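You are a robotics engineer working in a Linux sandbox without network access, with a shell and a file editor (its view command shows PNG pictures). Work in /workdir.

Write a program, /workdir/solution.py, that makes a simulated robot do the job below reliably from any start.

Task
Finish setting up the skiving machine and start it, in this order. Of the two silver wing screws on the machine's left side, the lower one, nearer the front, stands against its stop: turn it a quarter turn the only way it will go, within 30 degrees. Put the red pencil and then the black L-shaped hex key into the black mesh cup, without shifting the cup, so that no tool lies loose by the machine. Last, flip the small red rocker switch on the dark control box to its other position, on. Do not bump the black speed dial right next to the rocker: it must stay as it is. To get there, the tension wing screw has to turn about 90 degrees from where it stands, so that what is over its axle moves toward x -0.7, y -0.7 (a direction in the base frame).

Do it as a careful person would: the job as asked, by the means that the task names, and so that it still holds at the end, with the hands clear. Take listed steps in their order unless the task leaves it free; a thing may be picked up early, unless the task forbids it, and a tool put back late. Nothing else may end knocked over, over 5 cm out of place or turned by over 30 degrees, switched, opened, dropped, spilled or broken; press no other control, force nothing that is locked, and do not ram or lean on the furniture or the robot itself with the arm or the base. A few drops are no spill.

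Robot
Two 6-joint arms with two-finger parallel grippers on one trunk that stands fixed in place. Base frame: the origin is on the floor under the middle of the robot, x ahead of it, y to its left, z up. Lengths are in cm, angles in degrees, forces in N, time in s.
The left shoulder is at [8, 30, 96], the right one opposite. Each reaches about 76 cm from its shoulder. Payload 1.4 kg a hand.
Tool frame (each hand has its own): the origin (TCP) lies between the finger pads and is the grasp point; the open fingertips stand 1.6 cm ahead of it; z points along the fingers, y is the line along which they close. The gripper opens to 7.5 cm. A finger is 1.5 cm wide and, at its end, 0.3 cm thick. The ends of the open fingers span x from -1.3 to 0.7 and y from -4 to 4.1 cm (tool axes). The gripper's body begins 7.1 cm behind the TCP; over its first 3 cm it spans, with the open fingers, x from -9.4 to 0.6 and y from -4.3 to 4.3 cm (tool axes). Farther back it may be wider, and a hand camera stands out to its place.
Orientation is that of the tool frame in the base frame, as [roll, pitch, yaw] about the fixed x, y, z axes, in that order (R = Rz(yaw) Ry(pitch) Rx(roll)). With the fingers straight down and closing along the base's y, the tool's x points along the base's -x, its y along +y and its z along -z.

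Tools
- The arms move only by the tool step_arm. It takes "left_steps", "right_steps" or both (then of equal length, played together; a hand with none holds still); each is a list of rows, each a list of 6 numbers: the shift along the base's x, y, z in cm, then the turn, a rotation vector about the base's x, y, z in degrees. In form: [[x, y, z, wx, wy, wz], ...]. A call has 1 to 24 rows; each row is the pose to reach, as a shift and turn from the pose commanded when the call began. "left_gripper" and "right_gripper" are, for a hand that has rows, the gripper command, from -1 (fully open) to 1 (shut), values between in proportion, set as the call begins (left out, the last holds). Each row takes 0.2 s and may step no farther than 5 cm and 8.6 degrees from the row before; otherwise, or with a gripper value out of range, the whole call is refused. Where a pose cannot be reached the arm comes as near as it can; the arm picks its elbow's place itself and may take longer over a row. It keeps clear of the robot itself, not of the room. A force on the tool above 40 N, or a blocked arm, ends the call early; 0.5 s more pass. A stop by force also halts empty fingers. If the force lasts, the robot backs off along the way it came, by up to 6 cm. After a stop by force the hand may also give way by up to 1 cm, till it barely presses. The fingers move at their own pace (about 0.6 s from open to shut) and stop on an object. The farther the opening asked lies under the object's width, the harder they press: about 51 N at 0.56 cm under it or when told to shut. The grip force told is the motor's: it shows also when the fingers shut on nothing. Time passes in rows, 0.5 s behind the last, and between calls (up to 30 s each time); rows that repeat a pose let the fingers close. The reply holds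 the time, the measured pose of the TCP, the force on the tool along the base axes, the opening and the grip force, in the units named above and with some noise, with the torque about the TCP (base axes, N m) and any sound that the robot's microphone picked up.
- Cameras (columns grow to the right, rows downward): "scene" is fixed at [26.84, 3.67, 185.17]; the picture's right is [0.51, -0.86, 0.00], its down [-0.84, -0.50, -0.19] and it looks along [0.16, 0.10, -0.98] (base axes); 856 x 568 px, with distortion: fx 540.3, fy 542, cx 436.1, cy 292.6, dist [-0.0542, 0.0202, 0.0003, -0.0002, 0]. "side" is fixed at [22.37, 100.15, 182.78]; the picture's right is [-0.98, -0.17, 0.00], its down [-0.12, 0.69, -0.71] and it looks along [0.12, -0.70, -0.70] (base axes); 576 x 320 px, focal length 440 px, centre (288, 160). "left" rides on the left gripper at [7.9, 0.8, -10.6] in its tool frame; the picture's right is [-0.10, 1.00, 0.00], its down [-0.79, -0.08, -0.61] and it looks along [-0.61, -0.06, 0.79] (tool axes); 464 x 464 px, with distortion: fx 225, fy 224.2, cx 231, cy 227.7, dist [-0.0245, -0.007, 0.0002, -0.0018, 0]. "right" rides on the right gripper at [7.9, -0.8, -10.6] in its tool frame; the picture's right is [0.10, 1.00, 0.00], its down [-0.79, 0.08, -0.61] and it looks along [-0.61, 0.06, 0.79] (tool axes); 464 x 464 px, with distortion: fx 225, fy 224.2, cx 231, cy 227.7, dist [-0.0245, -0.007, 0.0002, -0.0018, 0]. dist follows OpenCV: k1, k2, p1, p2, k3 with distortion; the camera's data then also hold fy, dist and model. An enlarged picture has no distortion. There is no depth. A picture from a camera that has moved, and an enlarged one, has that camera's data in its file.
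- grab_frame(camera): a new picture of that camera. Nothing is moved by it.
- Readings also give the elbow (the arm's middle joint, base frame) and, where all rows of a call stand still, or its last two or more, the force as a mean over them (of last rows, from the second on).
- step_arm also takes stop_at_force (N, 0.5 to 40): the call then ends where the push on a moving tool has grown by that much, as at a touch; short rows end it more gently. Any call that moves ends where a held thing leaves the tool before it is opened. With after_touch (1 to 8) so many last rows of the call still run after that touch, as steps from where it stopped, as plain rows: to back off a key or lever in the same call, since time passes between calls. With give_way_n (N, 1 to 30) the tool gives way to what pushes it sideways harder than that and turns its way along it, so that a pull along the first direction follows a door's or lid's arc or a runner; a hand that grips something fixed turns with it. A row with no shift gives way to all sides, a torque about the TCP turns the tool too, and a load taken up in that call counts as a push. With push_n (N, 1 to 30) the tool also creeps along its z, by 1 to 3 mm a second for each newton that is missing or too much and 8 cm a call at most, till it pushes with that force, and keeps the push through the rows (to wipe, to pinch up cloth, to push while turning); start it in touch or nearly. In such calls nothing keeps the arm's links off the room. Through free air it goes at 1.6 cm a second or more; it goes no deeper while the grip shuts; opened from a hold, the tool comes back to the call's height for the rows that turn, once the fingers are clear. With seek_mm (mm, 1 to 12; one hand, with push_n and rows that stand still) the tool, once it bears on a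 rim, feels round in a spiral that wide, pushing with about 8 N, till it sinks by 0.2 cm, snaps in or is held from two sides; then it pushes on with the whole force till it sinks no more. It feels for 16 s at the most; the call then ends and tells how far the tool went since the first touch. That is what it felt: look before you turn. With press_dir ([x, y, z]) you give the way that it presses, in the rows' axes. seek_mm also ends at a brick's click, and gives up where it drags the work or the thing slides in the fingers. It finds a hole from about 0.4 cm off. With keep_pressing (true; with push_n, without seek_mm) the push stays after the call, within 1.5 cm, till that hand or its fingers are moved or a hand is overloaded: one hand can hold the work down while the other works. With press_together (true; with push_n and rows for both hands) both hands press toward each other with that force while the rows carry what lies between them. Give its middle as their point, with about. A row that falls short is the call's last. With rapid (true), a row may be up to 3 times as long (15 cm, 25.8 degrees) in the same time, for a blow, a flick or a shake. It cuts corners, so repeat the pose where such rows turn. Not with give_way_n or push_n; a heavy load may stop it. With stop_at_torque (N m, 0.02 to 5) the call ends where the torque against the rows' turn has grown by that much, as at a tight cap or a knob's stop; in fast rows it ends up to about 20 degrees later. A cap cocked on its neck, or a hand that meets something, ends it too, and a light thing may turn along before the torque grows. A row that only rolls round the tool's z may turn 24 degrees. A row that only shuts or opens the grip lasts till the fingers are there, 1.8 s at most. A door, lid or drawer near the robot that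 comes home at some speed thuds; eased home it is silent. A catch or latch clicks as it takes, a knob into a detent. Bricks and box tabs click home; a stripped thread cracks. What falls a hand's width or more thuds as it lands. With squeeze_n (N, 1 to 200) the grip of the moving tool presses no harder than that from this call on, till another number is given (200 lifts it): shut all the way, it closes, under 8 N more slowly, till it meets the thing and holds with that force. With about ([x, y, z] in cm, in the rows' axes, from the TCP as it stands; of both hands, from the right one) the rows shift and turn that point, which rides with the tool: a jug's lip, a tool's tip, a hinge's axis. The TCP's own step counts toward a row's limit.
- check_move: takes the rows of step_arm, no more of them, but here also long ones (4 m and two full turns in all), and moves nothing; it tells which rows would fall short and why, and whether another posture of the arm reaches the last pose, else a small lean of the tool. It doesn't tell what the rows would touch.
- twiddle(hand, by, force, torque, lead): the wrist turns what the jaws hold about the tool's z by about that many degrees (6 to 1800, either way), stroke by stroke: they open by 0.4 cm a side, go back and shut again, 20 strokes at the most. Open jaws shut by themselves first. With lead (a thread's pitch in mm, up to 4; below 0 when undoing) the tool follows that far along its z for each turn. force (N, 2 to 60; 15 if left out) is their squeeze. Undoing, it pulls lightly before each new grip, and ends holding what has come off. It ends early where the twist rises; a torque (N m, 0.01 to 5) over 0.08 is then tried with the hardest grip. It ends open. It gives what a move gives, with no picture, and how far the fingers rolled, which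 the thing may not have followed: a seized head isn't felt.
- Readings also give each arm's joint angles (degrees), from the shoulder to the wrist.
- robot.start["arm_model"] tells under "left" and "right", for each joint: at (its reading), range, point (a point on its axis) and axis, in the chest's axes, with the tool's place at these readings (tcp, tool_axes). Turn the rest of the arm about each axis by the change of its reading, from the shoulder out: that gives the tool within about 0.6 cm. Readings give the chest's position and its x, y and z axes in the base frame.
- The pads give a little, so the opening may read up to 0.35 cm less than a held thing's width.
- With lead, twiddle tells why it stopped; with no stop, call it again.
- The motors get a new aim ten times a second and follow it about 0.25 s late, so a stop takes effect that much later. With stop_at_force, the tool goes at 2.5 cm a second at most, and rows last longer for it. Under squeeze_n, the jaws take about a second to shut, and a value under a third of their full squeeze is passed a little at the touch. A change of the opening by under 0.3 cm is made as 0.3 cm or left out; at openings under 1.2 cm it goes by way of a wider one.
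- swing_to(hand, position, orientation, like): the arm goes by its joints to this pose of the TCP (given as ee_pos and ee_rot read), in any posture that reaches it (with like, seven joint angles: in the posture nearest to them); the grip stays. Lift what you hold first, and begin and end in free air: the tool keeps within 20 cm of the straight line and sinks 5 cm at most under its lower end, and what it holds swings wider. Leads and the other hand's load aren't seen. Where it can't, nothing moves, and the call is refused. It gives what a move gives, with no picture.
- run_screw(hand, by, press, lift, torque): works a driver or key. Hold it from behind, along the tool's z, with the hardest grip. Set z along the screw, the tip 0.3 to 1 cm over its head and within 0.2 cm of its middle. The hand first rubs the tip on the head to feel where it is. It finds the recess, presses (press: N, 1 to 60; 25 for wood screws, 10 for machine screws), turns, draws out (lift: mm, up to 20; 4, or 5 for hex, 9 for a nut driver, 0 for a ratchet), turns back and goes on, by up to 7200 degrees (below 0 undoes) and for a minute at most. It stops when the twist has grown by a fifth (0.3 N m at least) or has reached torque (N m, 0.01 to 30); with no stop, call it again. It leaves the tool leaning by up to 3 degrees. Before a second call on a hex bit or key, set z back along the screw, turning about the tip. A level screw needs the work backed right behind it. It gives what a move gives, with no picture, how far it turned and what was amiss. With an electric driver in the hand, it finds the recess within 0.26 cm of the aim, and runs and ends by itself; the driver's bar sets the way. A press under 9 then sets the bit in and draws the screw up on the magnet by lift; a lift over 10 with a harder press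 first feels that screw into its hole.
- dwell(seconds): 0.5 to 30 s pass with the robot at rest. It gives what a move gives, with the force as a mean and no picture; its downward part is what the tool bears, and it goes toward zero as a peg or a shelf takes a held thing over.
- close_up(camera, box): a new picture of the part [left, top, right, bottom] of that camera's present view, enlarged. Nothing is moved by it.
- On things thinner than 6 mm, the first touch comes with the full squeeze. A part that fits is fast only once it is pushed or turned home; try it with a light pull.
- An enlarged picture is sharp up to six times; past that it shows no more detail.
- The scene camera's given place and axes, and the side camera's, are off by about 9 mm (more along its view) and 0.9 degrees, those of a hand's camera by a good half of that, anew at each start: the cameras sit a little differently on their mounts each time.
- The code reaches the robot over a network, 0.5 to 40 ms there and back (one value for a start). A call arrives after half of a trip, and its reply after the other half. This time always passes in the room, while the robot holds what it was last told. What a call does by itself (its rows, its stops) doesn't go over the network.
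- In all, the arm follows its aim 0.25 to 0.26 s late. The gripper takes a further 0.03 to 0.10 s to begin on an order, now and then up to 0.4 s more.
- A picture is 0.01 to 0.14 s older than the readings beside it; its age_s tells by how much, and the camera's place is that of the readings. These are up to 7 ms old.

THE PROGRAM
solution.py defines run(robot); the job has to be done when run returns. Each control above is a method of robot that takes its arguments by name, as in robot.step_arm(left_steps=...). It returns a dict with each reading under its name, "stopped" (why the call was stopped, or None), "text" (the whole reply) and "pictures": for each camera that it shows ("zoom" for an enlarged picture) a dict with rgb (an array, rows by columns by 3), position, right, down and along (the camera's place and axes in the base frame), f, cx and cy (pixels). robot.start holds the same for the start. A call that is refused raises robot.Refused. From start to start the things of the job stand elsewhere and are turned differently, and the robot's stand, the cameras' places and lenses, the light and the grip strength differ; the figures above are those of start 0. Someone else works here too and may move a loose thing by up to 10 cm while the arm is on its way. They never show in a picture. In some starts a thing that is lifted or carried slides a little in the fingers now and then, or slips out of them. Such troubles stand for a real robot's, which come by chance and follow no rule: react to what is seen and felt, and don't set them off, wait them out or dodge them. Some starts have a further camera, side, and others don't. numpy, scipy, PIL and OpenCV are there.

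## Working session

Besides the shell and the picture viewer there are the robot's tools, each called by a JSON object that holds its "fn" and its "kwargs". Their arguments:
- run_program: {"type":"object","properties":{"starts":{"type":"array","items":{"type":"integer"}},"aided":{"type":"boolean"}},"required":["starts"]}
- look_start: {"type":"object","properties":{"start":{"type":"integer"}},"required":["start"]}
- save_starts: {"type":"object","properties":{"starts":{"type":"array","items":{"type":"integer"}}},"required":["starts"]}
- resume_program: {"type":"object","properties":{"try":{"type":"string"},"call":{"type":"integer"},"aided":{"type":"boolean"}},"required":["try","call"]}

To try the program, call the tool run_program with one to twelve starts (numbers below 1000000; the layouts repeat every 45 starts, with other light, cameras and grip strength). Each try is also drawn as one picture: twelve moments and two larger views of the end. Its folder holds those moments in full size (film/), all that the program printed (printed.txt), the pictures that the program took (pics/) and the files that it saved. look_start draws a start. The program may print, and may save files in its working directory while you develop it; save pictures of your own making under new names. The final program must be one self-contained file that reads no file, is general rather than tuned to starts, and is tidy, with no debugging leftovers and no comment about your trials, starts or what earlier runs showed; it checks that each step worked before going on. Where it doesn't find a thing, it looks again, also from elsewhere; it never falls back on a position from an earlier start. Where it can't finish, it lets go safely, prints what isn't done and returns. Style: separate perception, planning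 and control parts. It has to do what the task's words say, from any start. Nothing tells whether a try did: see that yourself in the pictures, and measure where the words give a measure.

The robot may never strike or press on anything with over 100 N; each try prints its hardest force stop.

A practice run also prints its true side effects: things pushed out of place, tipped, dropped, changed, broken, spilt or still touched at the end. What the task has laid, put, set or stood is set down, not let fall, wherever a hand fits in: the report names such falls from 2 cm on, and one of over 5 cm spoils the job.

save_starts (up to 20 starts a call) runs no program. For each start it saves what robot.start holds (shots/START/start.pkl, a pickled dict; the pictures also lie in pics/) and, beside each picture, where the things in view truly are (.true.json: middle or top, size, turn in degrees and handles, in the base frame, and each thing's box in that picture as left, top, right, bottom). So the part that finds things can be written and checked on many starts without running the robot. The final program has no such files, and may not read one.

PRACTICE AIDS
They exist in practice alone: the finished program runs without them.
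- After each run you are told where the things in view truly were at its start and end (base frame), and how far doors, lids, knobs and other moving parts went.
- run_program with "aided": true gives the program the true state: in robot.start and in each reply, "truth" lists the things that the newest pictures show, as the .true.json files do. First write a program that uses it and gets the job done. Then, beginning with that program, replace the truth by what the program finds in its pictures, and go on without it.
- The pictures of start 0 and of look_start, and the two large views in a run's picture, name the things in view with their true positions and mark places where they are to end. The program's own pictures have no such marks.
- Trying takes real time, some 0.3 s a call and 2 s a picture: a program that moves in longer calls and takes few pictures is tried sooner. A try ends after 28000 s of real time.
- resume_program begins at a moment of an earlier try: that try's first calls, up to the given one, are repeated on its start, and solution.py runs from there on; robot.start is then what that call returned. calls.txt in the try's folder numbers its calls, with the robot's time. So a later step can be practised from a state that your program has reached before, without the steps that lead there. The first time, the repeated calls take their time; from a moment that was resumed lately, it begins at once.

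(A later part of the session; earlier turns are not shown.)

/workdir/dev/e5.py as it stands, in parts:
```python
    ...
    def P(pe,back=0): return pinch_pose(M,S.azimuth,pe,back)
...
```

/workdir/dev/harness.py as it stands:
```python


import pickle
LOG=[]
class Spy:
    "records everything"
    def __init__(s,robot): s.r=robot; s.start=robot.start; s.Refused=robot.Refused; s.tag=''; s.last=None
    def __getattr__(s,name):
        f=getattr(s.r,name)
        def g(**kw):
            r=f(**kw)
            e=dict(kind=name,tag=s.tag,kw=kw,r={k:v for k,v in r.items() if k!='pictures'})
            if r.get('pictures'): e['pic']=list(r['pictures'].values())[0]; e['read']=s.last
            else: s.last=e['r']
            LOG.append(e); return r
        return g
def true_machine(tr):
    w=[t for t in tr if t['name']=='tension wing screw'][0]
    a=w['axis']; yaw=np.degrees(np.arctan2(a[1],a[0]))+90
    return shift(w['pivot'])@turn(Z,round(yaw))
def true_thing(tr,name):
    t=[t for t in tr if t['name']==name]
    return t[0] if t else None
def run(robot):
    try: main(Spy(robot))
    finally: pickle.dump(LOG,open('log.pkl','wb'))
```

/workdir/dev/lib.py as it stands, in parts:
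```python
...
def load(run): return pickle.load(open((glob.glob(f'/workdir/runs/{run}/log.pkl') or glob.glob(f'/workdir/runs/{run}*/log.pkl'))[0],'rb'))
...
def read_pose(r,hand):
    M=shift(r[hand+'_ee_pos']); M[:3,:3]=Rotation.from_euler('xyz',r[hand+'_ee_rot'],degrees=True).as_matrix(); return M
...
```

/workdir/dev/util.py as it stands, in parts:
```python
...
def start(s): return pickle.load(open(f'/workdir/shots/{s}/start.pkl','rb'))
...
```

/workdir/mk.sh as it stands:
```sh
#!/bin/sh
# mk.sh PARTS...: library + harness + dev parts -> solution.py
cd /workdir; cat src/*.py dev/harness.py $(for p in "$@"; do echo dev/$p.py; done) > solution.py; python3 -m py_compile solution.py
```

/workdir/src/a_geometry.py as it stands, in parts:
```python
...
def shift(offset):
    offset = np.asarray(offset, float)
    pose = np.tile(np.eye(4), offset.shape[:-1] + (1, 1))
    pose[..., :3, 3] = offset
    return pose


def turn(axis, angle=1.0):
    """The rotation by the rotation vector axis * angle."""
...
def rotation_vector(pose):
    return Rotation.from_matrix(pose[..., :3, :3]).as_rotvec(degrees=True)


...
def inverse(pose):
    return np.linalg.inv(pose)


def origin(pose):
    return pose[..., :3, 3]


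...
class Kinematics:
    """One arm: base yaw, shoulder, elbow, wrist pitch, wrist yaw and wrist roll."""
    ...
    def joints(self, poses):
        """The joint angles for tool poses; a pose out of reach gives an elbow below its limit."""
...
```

View /workdir/start0/pics/000_scene.png

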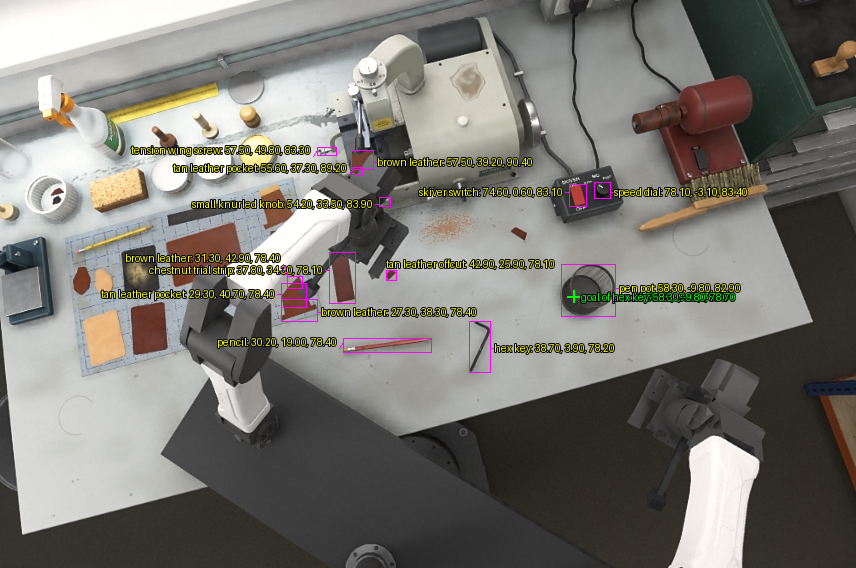

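```bash
cd /workdir && ls runs && cat dev/lines3d.py dev/mont.py && python3 -c "
import json
for t in json.load(open('shots/0/pics/000_scene.true.json'))['things']: print(t)
"; python3 dev/lib.py 011_start22 5 0.6 sv0 sv1 l0f l1f l2f r0f r1f r2f r3f bf0 bf1 r0 r1 r2 r3
```

```text
003_start0
003_start1
003_start8
004_start4
005_start4
006_start0
007_start4
008_start8
009_start0
009_start1
009_start11
009_start13
009_start20
009_start22
009_start31
009_start5
010_start8
011_start13
011_start16
011_start22
011_start39
from sfm import *
def segs(p,minlen=12):
    g=cv2.cvtColor(p['rgb'],cv2.COLOR_RGB2GRAY).astype(np.float32); g=cv2.GaussianBlur(g,(0,0),.8)
    g=np.uint8(np.clip((np.log(g+12)-np.log(12))/np.log(267/12)*330-60,0,255))
    L=cv2.createLineSegmentDetector(cv2.LSD_REFINE_STD,.8,.6,1.2).detect(g)[0][:,0]+.125
    L=L[np.hypot(L[:,0]-L[:,2],L[:,1]-L[:,3])>minlen]
    return norm_pts(p,L.reshape(-1,2)).reshape(-1,2,2)
def prep(p,C):
    s=segs(p); d=np.concatenate([s,np.ones((len(s),2,1))],2)@C[:3,:3].T; d/=np.linalg.norm(d,axis=2,keepdims=True)
    n=np.cross(d[:,0],d[:,1]); n/=np.linalg.norm(n,axis=1,keepdims=True)
    return dict(d=d,n=n,c=C[:3,3],f=p['f'],C=C)
def support(V,A,B,tol):
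    out=[]
    u=(B-A)/np.linalg.norm(B-A)
    for j,v in enumerate(V):
        a=A-v['c'];b=B-v['c'];n=np.cross(a,b);n/=np.linalg.norm(n);r=np.linalg.norm((a+b)/2)
        e=np.abs(v['d']@n).max(1)*r
        for k in np.where((e<tol+1.0*r/v['f'])&(np.abs(v['n']@n)>.997))[0]:
            ts=[np.linalg.lstsq(np.c_[u,-d],-a,rcond=None)[0] for d in v['d'][k]]
            if min(ts[0][1],ts[1][1])<3: continue
            t0,t1=sorted((ts[0][0],ts[1][0]));Ln=np.linalg.norm(B-A)
            if min(t1,Ln)-max(t0,0)>.4*min(Ln,t1-t0): out.append((j,k,t0,t1,np.sign(v['n'][k]@n)))
    return out
def refine(V,A,B,S):
    N=np.array([V[j]['n'][k] for j,k,*_ in S]);c=np.array([V[j]['c'] for j,*_ in S]);u=(B-A)/np.linalg.norm(B-A)
    w=np.array([min(V[j]['f']/np.linalg.norm(A-V[j]['c']),30) for j,*_ in S])/20
    t=np.array([s[2:4] for s in S])/np.linalg.norm(B-A);x=np.r_[A,B]
    for it in range(4):
        M=np.vstack([np.c_[N*(1-t[:,i:i+1]),N*t[:,i:i+1]] for i in(0,1)]);b=np.tile((N*c).sum(1),2);W=np.tile(w,2)
        W=W/np.sqrt(1+((M@x-b)*W/.04)**2)
        R=np.array([np.r_[u,0,0,0],np.r_[0,0,0,u]])
        x=np.linalg.lstsq(np.vstack([M*W[:,None],R*10,np.eye(6)*.02]),np.r_[b*W,R@x*10,x*.02],rcond=None)[0]
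    return x[:3],x[3:],np.linalg.svd(N*w[:,None])[1][1]
def build(views,lo,hi,minsup=5):
    V=[prep(p,C) for p,C in views]; H=[]
    for i,v in enumerate(V):
        for k,(d,n) in enumerate(zip(v['d'],v['n'])):
            hy=[]
            for j,w in enumerate(V):
                if np.linalg.norm(w['c']-v['c'])<2: continue
                t=(w['n']@(w['c']-v['c']))[:,None]/(w['n']@d.T+1e-12)
                P=v['c']+t[:,:,None]*d
                ok=(t>5).all(1)&(P>lo).all((1,2))&(P<hi).all((1,2))&(np.abs(w['n']@n)<.99)
                if not ok.any(): continue
                e=P[ok]-w['c'];e/=np.linalg.norm(e,axis=2,keepdims=True);D=w['d'][ok];ax=D[:,1]-D[:,0];ln=(ax*ax).sum(1)
                s=np.sort(np.einsum('nij,nj->ni',e-D[:,:1],ax)/ln[:,None],1)
                good=((np.minimum(s[:,1],1)-np.maximum(s[:,0],0))>.45*np.maximum(1,s[:,1]-s[:,0]))&((e[:,0]*D[:,0]).sum(1)>0)
                hy+=[(j,*x) for x in t[ok][good]]
            if len(hy)<minsup-1: continue
            hy=np.array(hy);near=np.abs(hy[:,None,1:]-hy[None,:,1:]).max(2)<.012*hy[:,1:2]
            sc=[len({tuple(V[int(j)]['c']) for j in hy[m,0]}) for m in near];b=int(np.argmax(sc))
            if sc[b]>=minsup-2: t=np.median(hy[near[b],1:],0);H.append((sc[b],i,k,v['c']+t[0]*d[0],v['c']+t[1]*d[1]))
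    H.sort(key=lambda h:-h[0]*np.linalg.norm(h[3]-h[4])**.5);used=set();out=[]
    for sc,i,k,A,B in H:
        if (i,k) in used: continue
        for tol in(.08,.04,.03):
            S=[s for s in support(V,A,B,tol) if s[:2] not in used]
            if len(S)<3: break
            A,B,cond=refine(V,A,B,S);u=(B-A)/np.linalg.norm(B-A)
            A,B=A+u*np.percentile([s[2] for s in S],35),A+u*np.percentile([s[3] for s in S],65)
        nv=len({tuple(V[s[0]]['c']) for s in S})
        if nv<minsup or cond<.25: continue
        used|={s[:2] for s in S};out.append(dict(A=A,B=B,nv=nv,pol=np.mean([s[4] for s in S]),views=sorted({s[0] for s in S})))
    return out
def draw(p,C,L,scale=2,label=True,gain=1.4):
    im=cv2.resize((255*(p['rgb'][...,::-1]/255.)**(1/gain)).astype(np.uint8),None,fx=scale,fy=scale,interpolation=cv2.INTER_CUBIC)
    for i,l in L:
        Y=app(inv(C),[l['A'],l['B']])
        if (Y[:,2]<2).any() or np.abs(Y[:,:2]/Y[:,2:]).max()>1.6: continue
        uv=(project(p,[l['A'],l['B']],C)+.5)*scale-.5
        cv2.line(im,*[tuple(np.int32(x*16)) for x in uv],(0,255,0),1,cv2.LINE_AA,4)
        if label: cv2.putText(im,str(i),tuple(np.int32(uv.mean(0))),0,.36,(0,0,255),1)
    return im
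if __name__=='__main__':
    S=pickle.load(open('sfm2.pkl','rb'));C=S['C'];P=pics('006_start0')
    tags=[t for t in P if t[-1]!='f']
    L=build([(P[t]['pic'],C[t]) for t in tags],(-30,-60,77.5),(25,10,112))
    for l in L: l['views']=[tags[i] for i in l['views']]
    pickle.dump(L,open('lines0.pkl','wb'));print(len(L))
    mont([draw(P[t]['pic'],C[t],[(i,l) for i,l in enumerate(L) if t in l['views']],1.9,False) for t in('w6','w15','w18','m0')],'/workdir/v/a.png',2)
import sys,cv2,numpy as np
def mont(files,out,cols,scale=1.0,labels=None):
    ims=[cv2.imread(f) if isinstance(f,str) else f for f in files]
    ims=[cv2.resize(i,None,fx=scale,fy=scale,interpolation=cv2.INTER_AREA if scale<1 else cv2.INTER_CUBIC) for i in ims]
    h=max(i.shape[0] for i in ims);w=max(i.shape[1] for i in ims)
    rows=(len(ims)+cols-1)//cols
    M=np.zeros((rows*h,cols*w,3),np.uint8)
    for k,i in enumerate(ims):
        r,c=divmod(k,cols);M[r*h:r*h+i.shape[0],c*w:c*w+i.shape[1]]=i
        if labels: cv2.putText(M,str(labels[k]),(c*w+4,r*h+16),0,0.55,(0,255,255),2)
    cv2.imwrite(out,M)
if __name__=='__main__':
    mont(sys.argv[4:],sys.argv[1],int(sys.argv[2]),float(sys.argv[3]),[f.split('/')[-1][:-4] for f in sys.argv[4:]])
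{'name': 'tension wing screw', 'centre': [57.5, 49.8, 83.3], 'handles': [[56.7, 50.6, 83.3]], 'moves': 'turns', 'axis': [0.71, -0.71, 0.0], 'pivot': [57.2, 50.1, 83.3], 'now': -180.0, 'shut_open': [-180.0, 180.0], 'box': [317, 147, 336, 155]}
{'name': 'pencil', 'centre': [30.2, 19.0, 78.4], 'size': [17.2, 0.8, 0.8], 'yaw': -52.0, 'tilt': 0, 'foot_top_z': [78.0, 78.8], 'box': [343, 338, 431, 352]}
{'name': 'pen pot', 'centre': [58.3, -9.8, 82.9], 'size': [8.0, 8.0, 9.8], 'yaw': 157.0, 'tilt': 0, 'foot_top_z': [78.0, 87.8], 'box': [561, 264, 615, 316]}
{'name': 'hex key', 'centre': [38.7, 3.9, 78.2], 'size': [9.5, 3.6, 0.5], 'yaw': 4.0, 'tilt': 0, 'foot_top_z': [78.0, 78.5], 'handles': [[37.8, 2.3, 78.2]], 'box': [469, 321, 490, 372]}
{'name': 'skiver switch', 'centre': [74.6, 0.6, 83.1], 'handles': [[75.4, 1.5, 83.7]], 'moves': 'turns', 'axis': [0.71, -0.71, 0.0], 'pivot': [74.6, 0.6, 82.9], 'now': 9.0, 'shut_open': [9.0, -9.0], 'box': [569, 184, 586, 206]}
{'name': 'speed dial', 'centre': [78.1, -3.1, 83.4], 'handles': [[78.1, -3.1, 83.5]], 'moves': 'turns', 'axis': [0.0, 0.0, -1.0], 'pivot': [78.1, -3.1, 83.5], 'now': -45.0, 'shut_open': [-45.0, 45.0], 'box': [594, 182, 610, 198]}
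{'name': 'chestnut trial strip', 'centre': [37.8, 34.3, 78.1], 'size': [3.6, 11.0, 0.1], 'yaw': -49.0, 'tilt': 0, 'foot_top_z': [78.0, 78.1], 'box': [329, 252, 355, 303]}
{'name': 'tan leather offcut', 'centre': [42.9, 25.9, 78.1], 'size': [2.3, 1.3, 0.2], 'yaw': -15.0, 'tilt': 0, 'foot_top_z': [78.0, 78.2], 'box': [386, 270, 396, 280]}
{'name': 'roller tilt knob', 'centre': [48.5, 37.6, 82.9], 'handles': [[48.5, 37.6, 82.8]], 'moves': 'turns', 'axis': [-0.54, -0.54, -0.64], 'pivot': [48.7, 37.8, 83.1], 'now': 0.0, 'shut_open': [-180.0, 180.0]}
{'name': 'brown leather', 'centre': [53.6, 35.3, 87.9], 'moves': 'turns', 'axis': [0.71, -0.71, 0.0], 'pivot': [54.5, 36.2, 88.5], 'now': 0.6, 'shut_open': [0.0, 80.0]}
{'name': 'small knurled knob', 'centre': [54.2, 33.5, 83.9], 'handles': [[54.0, 33.4, 83.9]], 'moves': 'turns', 'axis': [-0.71, -0.71, 0.0], 'pivot': [54.2, 33.5, 83.9], 'now': 0.0, 'shut_open': [-180.0, 180.0], 'box': [379, 197, 390, 206]}
{'name': 'tan leather pocket', 'centre': [55.6, 37.3, 89.2], 'size': [5.3, 3.4, 0.1], 'yaw': -45.0, 'tilt': 24, 'foot_top_z': [88.4, 89.9], 'box': [353, 167, 362, 174]}
{'name': 'tan leather pocket', 'centre': [29.3, 40.7, 78.4], 'size': [5.3, 3.4, 0.1], 'yaw': -41.0, 'tilt': 0, 'foot_top_z': [78.3, 78.4], 'box': [281, 283, 306, 307]}
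{'name': 'brown leather', 'centre': [27.3, 38.3, 78.4], 'moves': 'turns', 'axis': [0.75, -0.66, 0.0], 'pivot': [28.2, 39.4, 78.4], 'now': -0.0, 'shut_open': [0.0, 80.0], 'box': [281, 299, 317, 321]}
{'name': 'brown leather', 'centre': [31.3, 42.9, 78.4], 'moves': 'turns', 'axis': [0.75, -0.66, 0.0], 'pivot': [30.5, 41.9, 78.4], 'now': -0.0, 'shut_open': [0.0, 80.0], 'box': [287, 276, 302, 288]}
{'name': 'brown leather', 'centre': [57.5, 39.2, 90.4], 'moves': 'turns', 'axis': [0.71, -0.71, 0.0], 'pivot': [56.7, 38.4, 89.9], 'now': -0.5, 'shut_open': [0.0, 80.0], 'box': [351, 150, 373, 169]}
```

View /workdir/v/a.png

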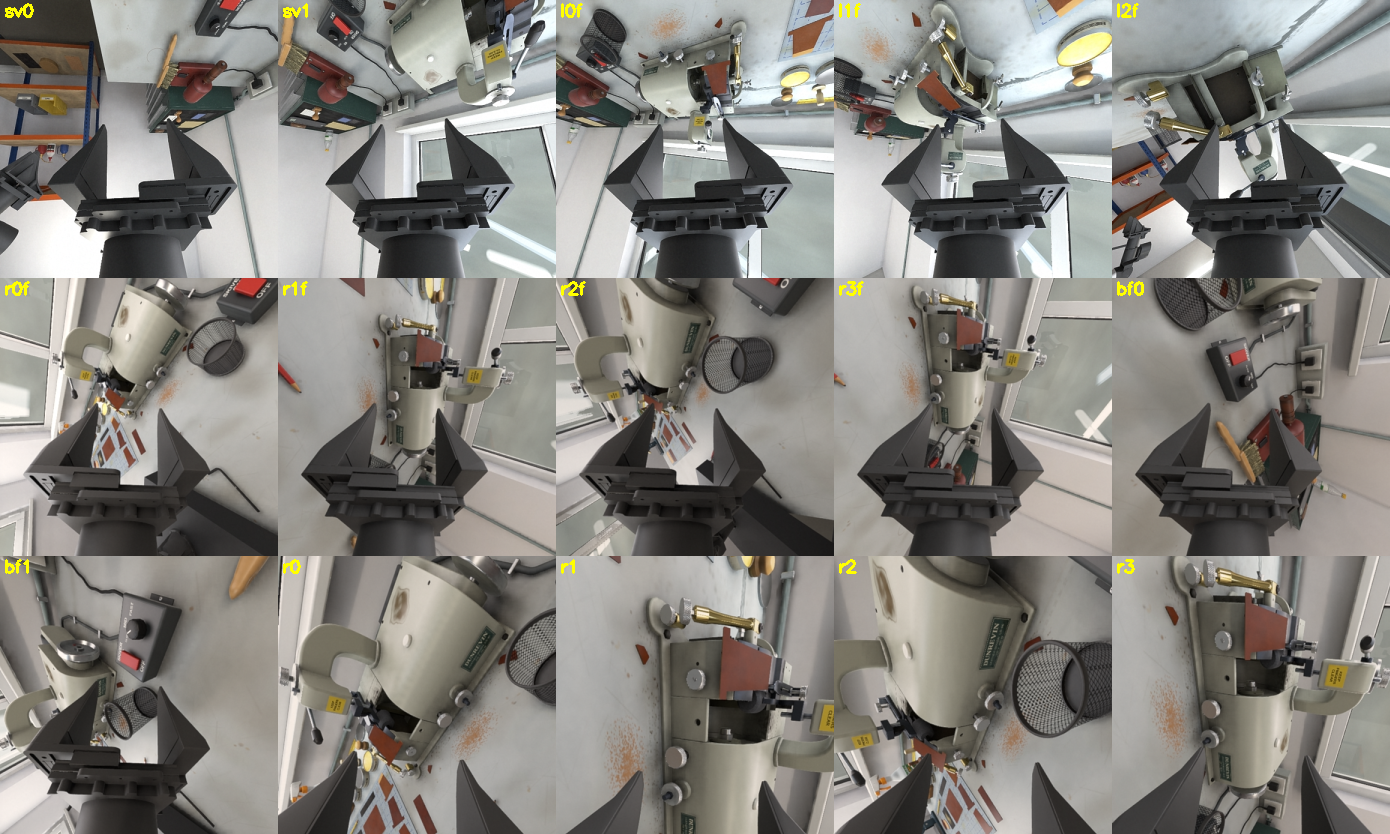

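```bash
cd /workdir && cat runs/011_start13/printed.txt | head -30; cat > dev/t8.py <<'E'
from lib import *
L=load(sys.argv[1]); K=Kinematics('left')
cmd=None; on=False
for i,e in enumerate(L):
    if e['kind']=='step_arm' and 'left_steps' in e['kw']:
        r=e['r']; P=read_pose(r,'left')
        if cmd is None: cmd=read_pose(pickle.load(open(f"/workdir/shots/{sys.argv[1].split('start')[1]}/start.pkl",'rb')),'left')
        row=np.array(e['kw']['left_steps'][-1]); new=turn(row[3:])@cmd; new[:3,3]=origin(cmd)+row[:3]; cmd=new
        if on: print(i,len(e['kw']['left_steps']),'cmd',origin(cmd),'d',origin(P)-origin(cmd),rotation_vector(P@inverse(cmd)).round(1),'qc',K.joints(cmd).round(0),'dq',(K.joints(P)-K.joints(cmd)).round(1),'F',r['left_force'],r['left_grip_width'],r['stopped'])
    elif e.get('tag') in('pre','at') or (e.get('tag','x')[:1] in tuple('ogs') and on): on=True; print(e['tag'])
    if e.get('tag')=='g2': break
print(L[i-1]['r']['text'][:900])
E
cd dev; python3 t8.py 011_start13
```

```text
l0 0.51 3.11cm 5.1d | l1 0.64 0.20cm 0.5d | l2 0.50 0.36cm 0.9d | [ 0.  -0.1 -0.5 -2.9 -0.8 -3.1] [ 1.79 -0.45  0.34  0.    0.   -0.  ]
Stroke(azimuth=-27, low=np.int64(15), high=np.int64(26))
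pre 0.44 0.13cm 0.6d | Stroke(azimuth=-27, low=np.int64(15), high=np.int64(26))
at 0.37 0.15cm 0.3d | Stroke(azimuth=-27, low=np.int64(15), high=np.int64(26))
0 4.2 20.0 31.1 w 1.89 1.89 [-0.6  2.4  0.3] F [-17.4   4.6   6. ] None
1 28.3 31.2 41.3 w 1.89 1.89 [-0.5  2.3  0.4] F [-16.7   2.8   6.8] None
2 40.9 36.9 47.0 w 1.87 1.87 [-0.5  2.4  0.5] F [-15.1   2.1   5.6] None
3 46.2 46.9 57.4 w 1.89 1.89 [-0.4  2.8  0.6] F [-12.8   0.9   4.6] None
4 56.2 57.1 65.2 w 1.87 1.87 [-0.1  1.9  0.4] F [-12.5   0.2   6. ] None
5 62.4 59.4 69.1 w 1.87 1.87 [-0.2  2.5  0.5] F [-17.9   2.    5.2] None
6 66.4 72.7 82.8 w 1.87 1.87 [-0.1  2.3  0.5] F [-15.9   2.1   5.4] None
7 81.0 84.9 95.6 w 1.89 1.89 [-0.2  2.6  0.5] F [-15.2   1.8   6.2] None
8 92.1 94.0 104.7 w 1.87 1.87 [-0.4  2.6  0.4] F [-8.1  1.3  2.1] None
104.5
pre
31 3 cmd [75.38 10.99 82.95] d [0.01 0.25 0.71] [ 0.2 -0.6 -0.4] qc [  8.  79.  48. -14.  72.  96.] dq [-0.3 -1.   0.7 -0.2 -0.5 -0.5] F [-6.4, 1.1, 2.1] 4.6 None
at
34 3 cmd [76.72 10.25 82.64] d [0.22 0.31 0.76] [ 0.1 -0.4 -0.1] qc [ 8. 86. 35. -7. 72. 96.] dq [-0.3 -0.3 -0.9  1.  -0.3 -0.3] F [9.8, -1.9, -0.7] 4.6 None
35 3 cmd [76.7  10.26 82.73] d [-0.61  0.4  -2.33] [0.8 3.2 0. ] qc [ 8. 89. 24.  5. 72. 97.] dq [-0.3  1.7 -0.8  2.5 -0.  -0.5] F [11.7, -0.5, -5.9] 4.6 None
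o0
37 6 cmd [76.7  10.26 82.73] d [0.03 0.19 0.05] [-0.1 -0.2  0.1] qc [ 8. 89. 24.  5. 72. 97.] dq [-0.2 -0.6  1.3 -0.9 -0.   0. ] F [-3.8, 0.8, 0.4] 1.89 None
38 6 cmd [76.7  10.26 82.73] d [0.03 0.19 0.05] [-0.1 -0.2  0.1] qc [ 8. 89. 24.  5. 72. 97.] dq [-0.2 -0.6  1.3 -0.9 -0.   0. ] F [-4.5, 0.8, 1.0] 1.89 None
g0
40 5 cmd [76.78 10.24 82.56] d [0.49 0.18 2.55] [-0.5 -2.3  1.1] qc [  8.  86.  39. -17.  72.  95.] dq [ 0.  -2.7  1.7 -1.6  1.1  0.5] F [-17.4, 4.6, 6.0] 1.89 None
s0
42 6 cmd [76.78 10.24 82.56] d [0.06 0.24 0.59] [-0.2 -0.4  0.3] qc [  8.  86.  39. -17.  72.  95.] dq [-0.2 -1.1  1.3 -0.8  0.1  0.2] F [-11.8, 1.9, 2.3] 4.58 None
43 4 cmd [76.7  10.26 82.73] d [-0.56  0.24 -2.29] [0.9 2.6 0. ] qc [ 8. 89. 24.  5. 72. 97.] dq [-0.1  1.5 -0.2  1.5  0.2 -0.5] F [12.6, -1.3, -3.8] 4.58 None
o1
45 6 cmd [76.7  10.26 82.73] d [0.1  0.16 0.01] [-0.1 -0.5  0.3] qc [ 8. 89. 24.  5. 72. 97.] dq [-0.1 -0.4  1.2 -1.4  0.2  0.1] F [-0.3, 0.4, 0.7] 1.89 None
46 6 cmd [76.7  10.26 82.73] d [0.1  0.16 0.01] [-0.1 -0.5  0.3] qc [ 8. 89. 24.  5. 72. 97.] dq [-0.1 -0.4  1.2 -1.4  0.2  0.1] F [0.9, -0.8, 0.4] 1.89 None
g1
48 5 cmd [76.78 10.24 82.56] d [0.61 0.21 2.4 ] [-0.6 -2.8  1.4] qc [  8.  86.  39. -17.  72.  95.] dq [ 0.  -2.   1.1 -2.2  1.4  0.6] F [-16.7, 2.8, 6.8] 1.89 None
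s1
50 6 cmd [76.78 10.24 82.56] d [-0.03  0.17  0.13] [-0.3  0.2  0.3] qc [  8.  86.  39. -17.  72.  95.] dq [-0.1 -0.7  1.  -0.3  0.1  0.4] F [-11.7, 1.9, 2.9] 4.58 None
51 4 cmd [76.7  10.26 82.73] d [-0.51  0.18 -2.44] [0.6 2.5 0.3] qc [ 8. 89. 24.  5. 72. 97.] dq [-0.   1.9 -0.4  1.1  0.3 -0. ] F [8.3, -1.2, -2.6] 4.58 None
o2
53 6 cmd [76.7  10.26 82.73] d [0.06 0.07 0.09] [ 0.1 -0.   0. ] qc [ 8. 89. 24.  5. 72. 97.] dq [-0.   0.4 -1.1  0.8  0.1 -0.1] F [3.7, -0.8, -0.2] 1.87 None
54 6 cmd [76.7  10.26 82.73] d [0.06 0.07 0.09] [ 0.1 -0.   0. ] qc [ 8. 89. 24.  5. 72. 97.] dq [-0.   0.4 -1.1  0.8  0.1 -0.1] F [4.1, -0.2, 0.0] 1.87 None
g2
t: 66.4
left_ee_pos: [76.76, 10.33, 82.82]
left_ee_rot: [-117.6, -14.4, -111.2]
left_force: [4.1, -0.2, 0.0]
left_mean force: [4.06, -0.73, 0.13]
left_wrist_torque: [0.04, 0.11, -0.03]
left_grip_width: 1.87
left_grip_force: 14.3
left_joint angles: [8.2, 89.1, 0.0, 23.2, 5.9, 71.9, 96.8]
left_elbow: [34.08, 25.9, 96.41]
right_ee_pos: [34.72, -30.01, 119.63]
right_ee_rot: [-179.9, 44.2, -179.8]
right_force: [0.0, -0.5, -1.1]
right_mean force: [-0.12, -0.12, -0.8]
right_wrist_torque: [-0.02, -0.04, -0.01]
right_grip_width: 7.5
right_grip_force: 0.1
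right_joint angles: [0.0, -10.0, 0.0, 68.4, 77.5, 89.9, -0.1]
right_elbow: [3.42, -30.01, 121.99]
left joints allow a turn about the tool's z of: [0.0, -20.0]
chest position: [-0.01, 0.0, 95.99]
chest axes: [[1.0, 0.0, 0.0], [0.0, 1.0, 0.0], [0.0, 0.0, 1.0]]
```

```bash
cd /workdir/dev && python3 - <<'E'
from lib import *
L=load('011_start13')
for i in range(31,53):
    e=L[i]
    if e['kind']=='step_arm': print(i,e['r']['t'],len(e['kw']['left_steps']),e['r']['left_joint angles'],np.round(e['kw']['left_steps'],1)[[0,-1]].tolist())
    else: print(i,e['tag'],e['r'].get('t'),e['pic'].get('age_s'))
print(L[35]['r']['text'][:200], L[35]['r'].keys())
E
python3 lib.py 011_start13 3 0.8 o0 g0 s0 o1 g1 s1
```

```text
31 36.7 3 [7.6, 77.8, 0.0, 49.0, -14.2, 71.3, 95.5] [[1.1, -0.6, -0.4, 0.2, 0.1, 0.3], [2.1, -1.2, -0.9, 0.4, 0.2, 0.6]]
32 at None 0.094
33 atf None 0.124
34 39.1 3 [8.0, 85.4, 0.0, 33.8, -6.5, 71.8, 95.7] [[0.7, -0.4, -0.2, 0.0, -0.1, -0.1], [1.3, -0.7, -0.3, 0.1, -0.2, -0.2]]
35 40.4 3 [8.1, 90.6, 0.0, 23.1, 7.8, 71.8, 96.4] [[-0.0, 0.0, 0.0, -0.0, 2.8, 0.0], [-0.0, 0.0, 0.1, -0.0, 5.5, 0.1]]
36 o0 None 0.114
37 44.0 6 [8.1, 88.2, 0.0, 25.3, 4.3, 71.8, 96.8] [[0.0, 0.0, 0.0, -0.0, -0.0, -0.0], [-0.0, 0.0, -0.0, 0.0, 0.0, 0.0]]
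38 45.7 6 [8.1, 88.2, 0.0, 25.3, 4.3, 71.8, 96.8] [[0.0, 0.0, 0.0, -0.0, 0.0, -0.0], [-0.0, 0.0, 0.0, 0.0, 0.0, 0.0]]
39 g0 None 0.1
40 47.2 5 [8.4, 83.2, 0.0, 40.5, -18.5, 73.5, 95.7] [[0.0, -0.0, -0.0, 0.0, -2.8, -0.0], [0.1, -0.0, -0.2, 0.1, -11.0, -0.1]]
41 s0 None 0.115
42 49.2 6 [8.3, 84.9, 0.0, 40.1, -17.8, 72.6, 95.5] [[0.0, 0.0, 0.0, 0.0, -0.0, 0.0], [0.0, -0.0, -0.0, 0.0, 0.0, 0.0]]
43 50.5 4 [8.2, 90.2, 0.0, 24.1, 6.7, 72.1, 96.3] [[-0.0, 0.0, 0.1, -0.0, 3.7, 0.0], [-0.1, 0.0, 0.2, -0.1, 11.0, 0.1]]
44 o1 None 0.113
45 54.3 6 [8.2, 88.6, 0.0, 25.0, 4.0, 72.0, 96.9] [[0.0, 0.0, 0.0, -0.0, -0.0, -0.0], [-0.0, 0.0, -0.0, 0.0, 0.0, 0.0]]
46 56.0 6 [8.2, 88.6, 0.0, 25.0, 4.0, 71.9, 96.9] [[0.0, 0.0, 0.0, -0.0, 0.0, -0.0], [-0.0, 0.0, 0.0, 0.0, 0.0, 0.0]]
47 g1 None 0.098
48 57.6 5 [8.4, 84.0, 0.0, 39.8, -19.2, 73.8, 95.9] [[0.0, -0.0, -0.0, 0.0, -2.8, -0.0], [0.1, -0.0, -0.2, 0.1, -11.0, -0.1]]
49 s1 None 0.124
50 59.5 6 [8.3, 85.3, 0.0, 39.7, -17.1, 72.5, 95.6] [[0.0, 0.0, 0.0, 0.0, -0.0, 0.0], [0.0, -0.0, -0.0, 0.0, 0.0, 0.0]]
51 60.9 4 [8.3, 90.6, 0.0, 23.9, 6.3, 72.1, 96.7] [[-0.0, 0.0, 0.1, -0.0, 3.7, 0.0], [-0.1, 0.0, 0.2, -0.1, 11.0, 0.1]]
52 o2 None 0.111
t: 40.4
left_ee_pos: [76.09, 10.66, 80.4]
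left_ee_rot: [-120.9, -14.9, -110.4]
left_force: [11.7, -0.5, -5.9]
left_wrist_torque: [0.01, 0.14, -0.08]
left_grip_width: 4.6
left_grip_force: 0.1
left_join dict_keys(['stopped', 'text', 't', 'left_ee_pos', 'left_ee_rot', 'left_force', 'left_wrist_torque', 'left_grip_width', 'left_grip_force', 'left_joint angles', 'left_elbow', 'right_ee_pos', 'right_ee_rot', 'right_force', 'right_wrist_torque', 'right_grip_width', 'right_grip_force', 'right_joint angles', 'right_elbow', "left joints allow a turn about the tool's z of", 'chest position', 'chest axes', 'truth'])
```

View /workdir/v/a.png

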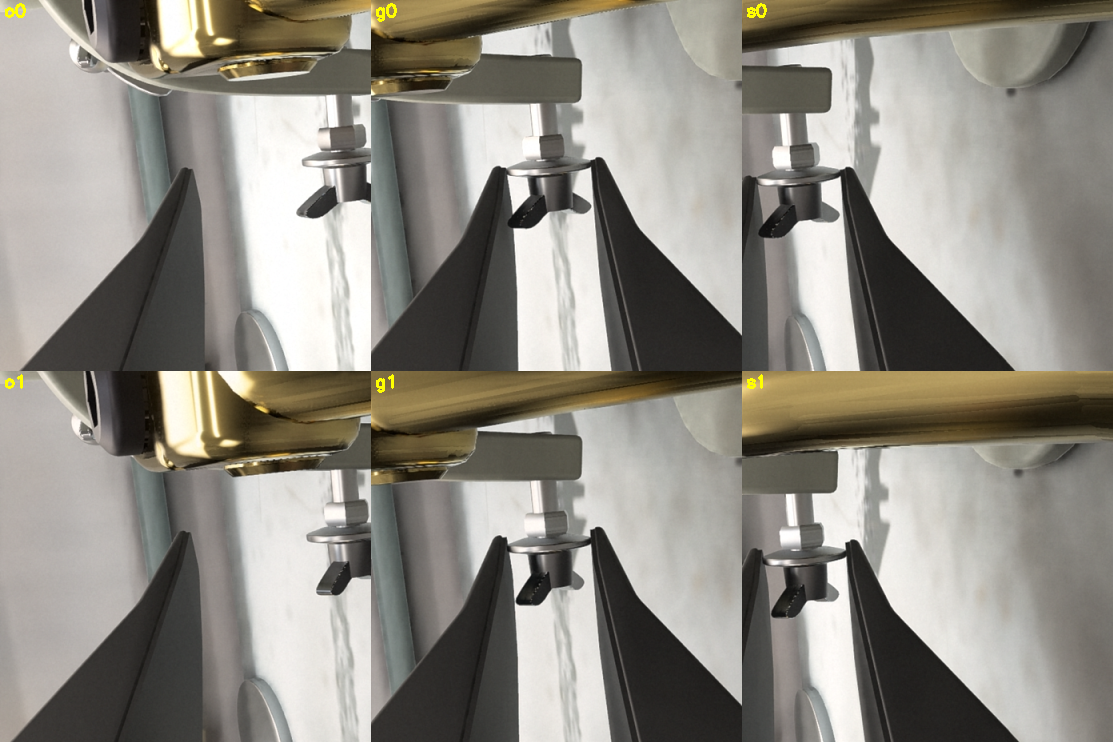

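```bash
cd /workdir && sed -n 30,40p runs/011_start13/calls.txt | cut -c1-150; cat > dev/e6.py <<'E'
def main(robot):
    K=Kinematics('left')
    def rep(tag,r):
        P=read(r); robot.tag=tag; robot.close_up(camera='left',box=[170,130,290,250]); robot.tag=''
        print(tag,r['t'],np.round(origin(P),2),np.round(r['left_joint angles'],1)[[1,3,4]],r['left_force'])
    def read(r):
        M=shift(r['left_ee_pos']); M[:3,:3]=Rotation.from_euler('xyz',r['left_ee_rot'],degrees=True).as_matrix(); return M
    def move(a,n,rest=1,**kw):
        rows=[[-.007*a*f,0,.016*a*f,0,a*f,0] for f in list(np.arange(1,n+1)/n)+[1]*rest]
        return robot.step_arm(left_steps=rows,**kw)
    rep('s',move(0,3,left_gripper=-1))
    rep('a',move(5.5,2)); rep('a1',robot.dwell(seconds=.5)); rep('a2',robot.dwell(seconds=2)); rep('a3',move(0,3))
    rep('b',move(-11,4)); rep('b1',robot.dwell(seconds=2)); rep('b3',move(0,3))
    rep('c',move(11,20)); rep('c3',move(0,3))
    rep('d',move(-11,20)); rep('d3',move(0,3))
    rep('e',move(11,4,rest=10)); rep('e3',move(0,3))
    rep('f',move(-11,4,rest=10)); rep('f3',move(0,3))
E
./mk.sh e6
```

```text
30 34.0 s close_up
31 36.7 s step_arm
32 36.7 s close_up
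33 36.8 s close_up
34 39.1 s step_arm
35 40.4 s step_arm
36 40.4 s close_up
37 44.0 s step_arm
38 45.7 s step_arm
39 45.7 s close_up
40 47.2 s step_arm
```

{"fn": "resume_program", "kwargs": {"try": "011_start13", "call": 34, "aided": true}}

```text
start 13: the program ran to its end; ended at 74 s after 32 calls; force stops 0; side effects: none; picture: runs/012_start13/film.png
truly, at the start (base frame, cm): tension wing screw middle [75.9, 9.5, 83.3], turned to -180.0 degrees (shut -180.0, open 180.0); pencil middle [33.0, 19.1, 78.4], turned 129.0 degrees; pen pot middle [48.6, -10.9, 82.9], turned 47.0 degrees; hex key middle [24.3, -1.7, 78.2], turned -155.0 degrees; skiver switch middle [53.2, -37.3, 83.1], turned to 9.0 degrees (shut 9.0, open -9.0); speed dial middle [53.0, -42.4, 83.4], turned to -45.0 degrees (shut -45.0, open 45.0); brown leather middle [46.4, 22.8, 78.4], turned to -0.0 degrees (shut 0.0, open 80.0); tan leather pocket middle [49.5, 23.0, 78.4], turned -86.0 degrees; brown leather middle [52.5, 23.2, 78.4], turned to -0.0 degrees (shut 0.0, open 80.0); brown leather middle [56.5, 23.9, 78.4], turned to -0.0 degrees (shut 0.0, open 80.0); chestnut leather offcut middle [55.0, -20.3, 78.1], turned -140.0 degrees; chestnut leather pocket middle [59.5, 23.5, 78.4], turned -97.0 degrees; chestnut trial strip middle [51.0, 12.5, 78.1], turned -94.0 degrees; brown leather middle [62.5, 23.1, 78.4], turned to -0.0 degrees (shut 0.0, open 80.0); gridded work mat middle [59.5, 43.5, 78.1], turned -90.0 degrees; spindle feed knob middle [60.8, -15.5, 80.8], turned to 0.0 degrees (shut -180.0, open 180.0)
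truly, at the end (base frame, cm): tension wing screw middle [75.9, 9.5, 83.3], turned to -174.9 degrees (shut -180.0, open 180.0); pencil middle [33.0, 19.1, 78.4], turned 129.0 degrees; pen pot middle [48.6, -10.9, 82.9], turned 47.0 degrees; hex key middle [24.3, -1.7, 78.2], turned -155.0 degrees; skiver switch middle [53.2, -37.3, 83.1], turned to 9.0 degrees (shut 9.0, open -9.0); speed dial middle [53.0, -42.4, 83.4], turned to -45.0 degrees (shut -45.0, open 45.0); rear wing screw middle [81.8, 6.4, 87.3], turned to -0.0 degrees (shut -180.0, open 180.0); edge guide middle [76.7, 0.5, 91.8], slid to 0.0 (shut 0.0, open 0.5); brown leather middle [68.4, 2.0, 90.4], turned to -0.5 degrees (shut 0.0, open 80.0); tan leather pocket middle [65.7, 2.0, 89.2], turned -90.0 degrees; emery roller middle [69.8, -1.5, 88.7], turned to 0.0 degrees (shut 0.0, open 360.0); guide clamp screw middle [80.4, 0.5, 93.9], turned to 0.0 degrees (shut 0.0, open 120.0); brown leather middle [73.6, 23.5, 78.4], turned to 0.0 degrees (shut 0.0, open 80.0); roller tilt knob middle [60.9, 7.3, 82.9], turned to 0.0 degrees (shut -180.0, open 180.0); skived tan pocket middle [70.6, 23.1, 78.4], turned 97.0 degrees; brown leather middle [62.9, 2.0, 87.9], turned to 0.6 degrees (shut 0.0, open 80.0)
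truly, parts that move: tension wing screw turns from -180 (shut) to 180 (open) degrees: -180 at the start, -180 to -174.7 on the way, -174.9 at the end; skiver switch turns from 9 (shut) to -9 (open) degrees: 9 at the start, 9 to 9 on the way, 9 at the end; speed dial turns from -45 (shut) to 45 (open) degrees: -45 at the start, -45 to -45 on the way, -45 at the end; brown leather turns from 0 (shut) to 80 (open) degrees: -0 at the start, -0 to -0 on the way, -0 at the end; brown leather turns from 0 (shut) to 80 (open) degrees: -0 at the start, -0 to -0 on the way, -0 at the end; brown leather turns from 0 (shut) to 80 (open) degrees: -0 at the start, -0 to -0 on the way, -0 at the end; brown leather turns from 0 (shut) to 80 (open) degrees: -0 at the start, -0 to -0 on the way, -0 at the end; spindle feed knob turns from -180 (shut) to 180 (open) degrees: 0 at the start, 0 to 0 on the way, 0 at the end
s 40.6 [76.82 10.49 82.99] [85.8 33.5 -6.1] [2.0, 0.4, 0.1]
a 41.8 [76.26 10.56 80.65] [90.9 22.4  7.3] [8.9, -1.4, -4.7]
a1 42.8 [76.95 10.44 82.66] [90.5 21.4  5.3] [9.3, -1.0, -2.8]
a2 45.4 [76.94 10.43 82.65] [90.4 21.6  5.1] [9.6, -0.8, -2.2]
a3 46.7 [76.94 10.42 82.65] [90.4 21.7  5.1] [8.5, -1.4, -1.8]
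b 48.3 [77.47 10.33 87.09] [ 82.7  39.6 -20.2] [-16.0, 3.1, 7.0]
b1 50.8 [76.92 10.39 84.03] [ 84.2  39.9 -17.6] [-13.7, 2.6, 4.7]
b3 52.2 [76.92 10.38 84.03] [ 84.2  39.9 -17.6] [-13.7, 2.0, 4.8]
c 56.9 [76.37 10.46 80.93] [91.5 21.   7.7] [8.0, -1.3, -3.0]
c3 58.3 [77.01 10.37 82.67] [90.9 20.7  5.5] [8.9, 0.3, -2.2]
d 63.0 [77.09 10.35 84.32] [ 84.4  38.6 -16.1] [-1.0, 0.3, 1.8]
d3 64.4 [77.08 10.34 84.29] [ 84.4  38.6 -16.1] [-1.2, 0.3, 2.5]
e 67.8 [76.94 10.35 82.71] [89.6 23.5  3.7] [11.2, -1.6, -2.7]
e3 69.1 [76.94 10.35 82.71] [89.6 23.5  3.7] [11.6, -2.2, -2.8]
f 72.5 [76.88 10.31 84.03] [ 84.1  40.2 -17.8] [-15.4, 3.1, 4.4]
f3 73.8 [76.88 10.31 84.03] [ 84.1  40.2 -17.8] [-15.4, 1.3, 4.2]
```

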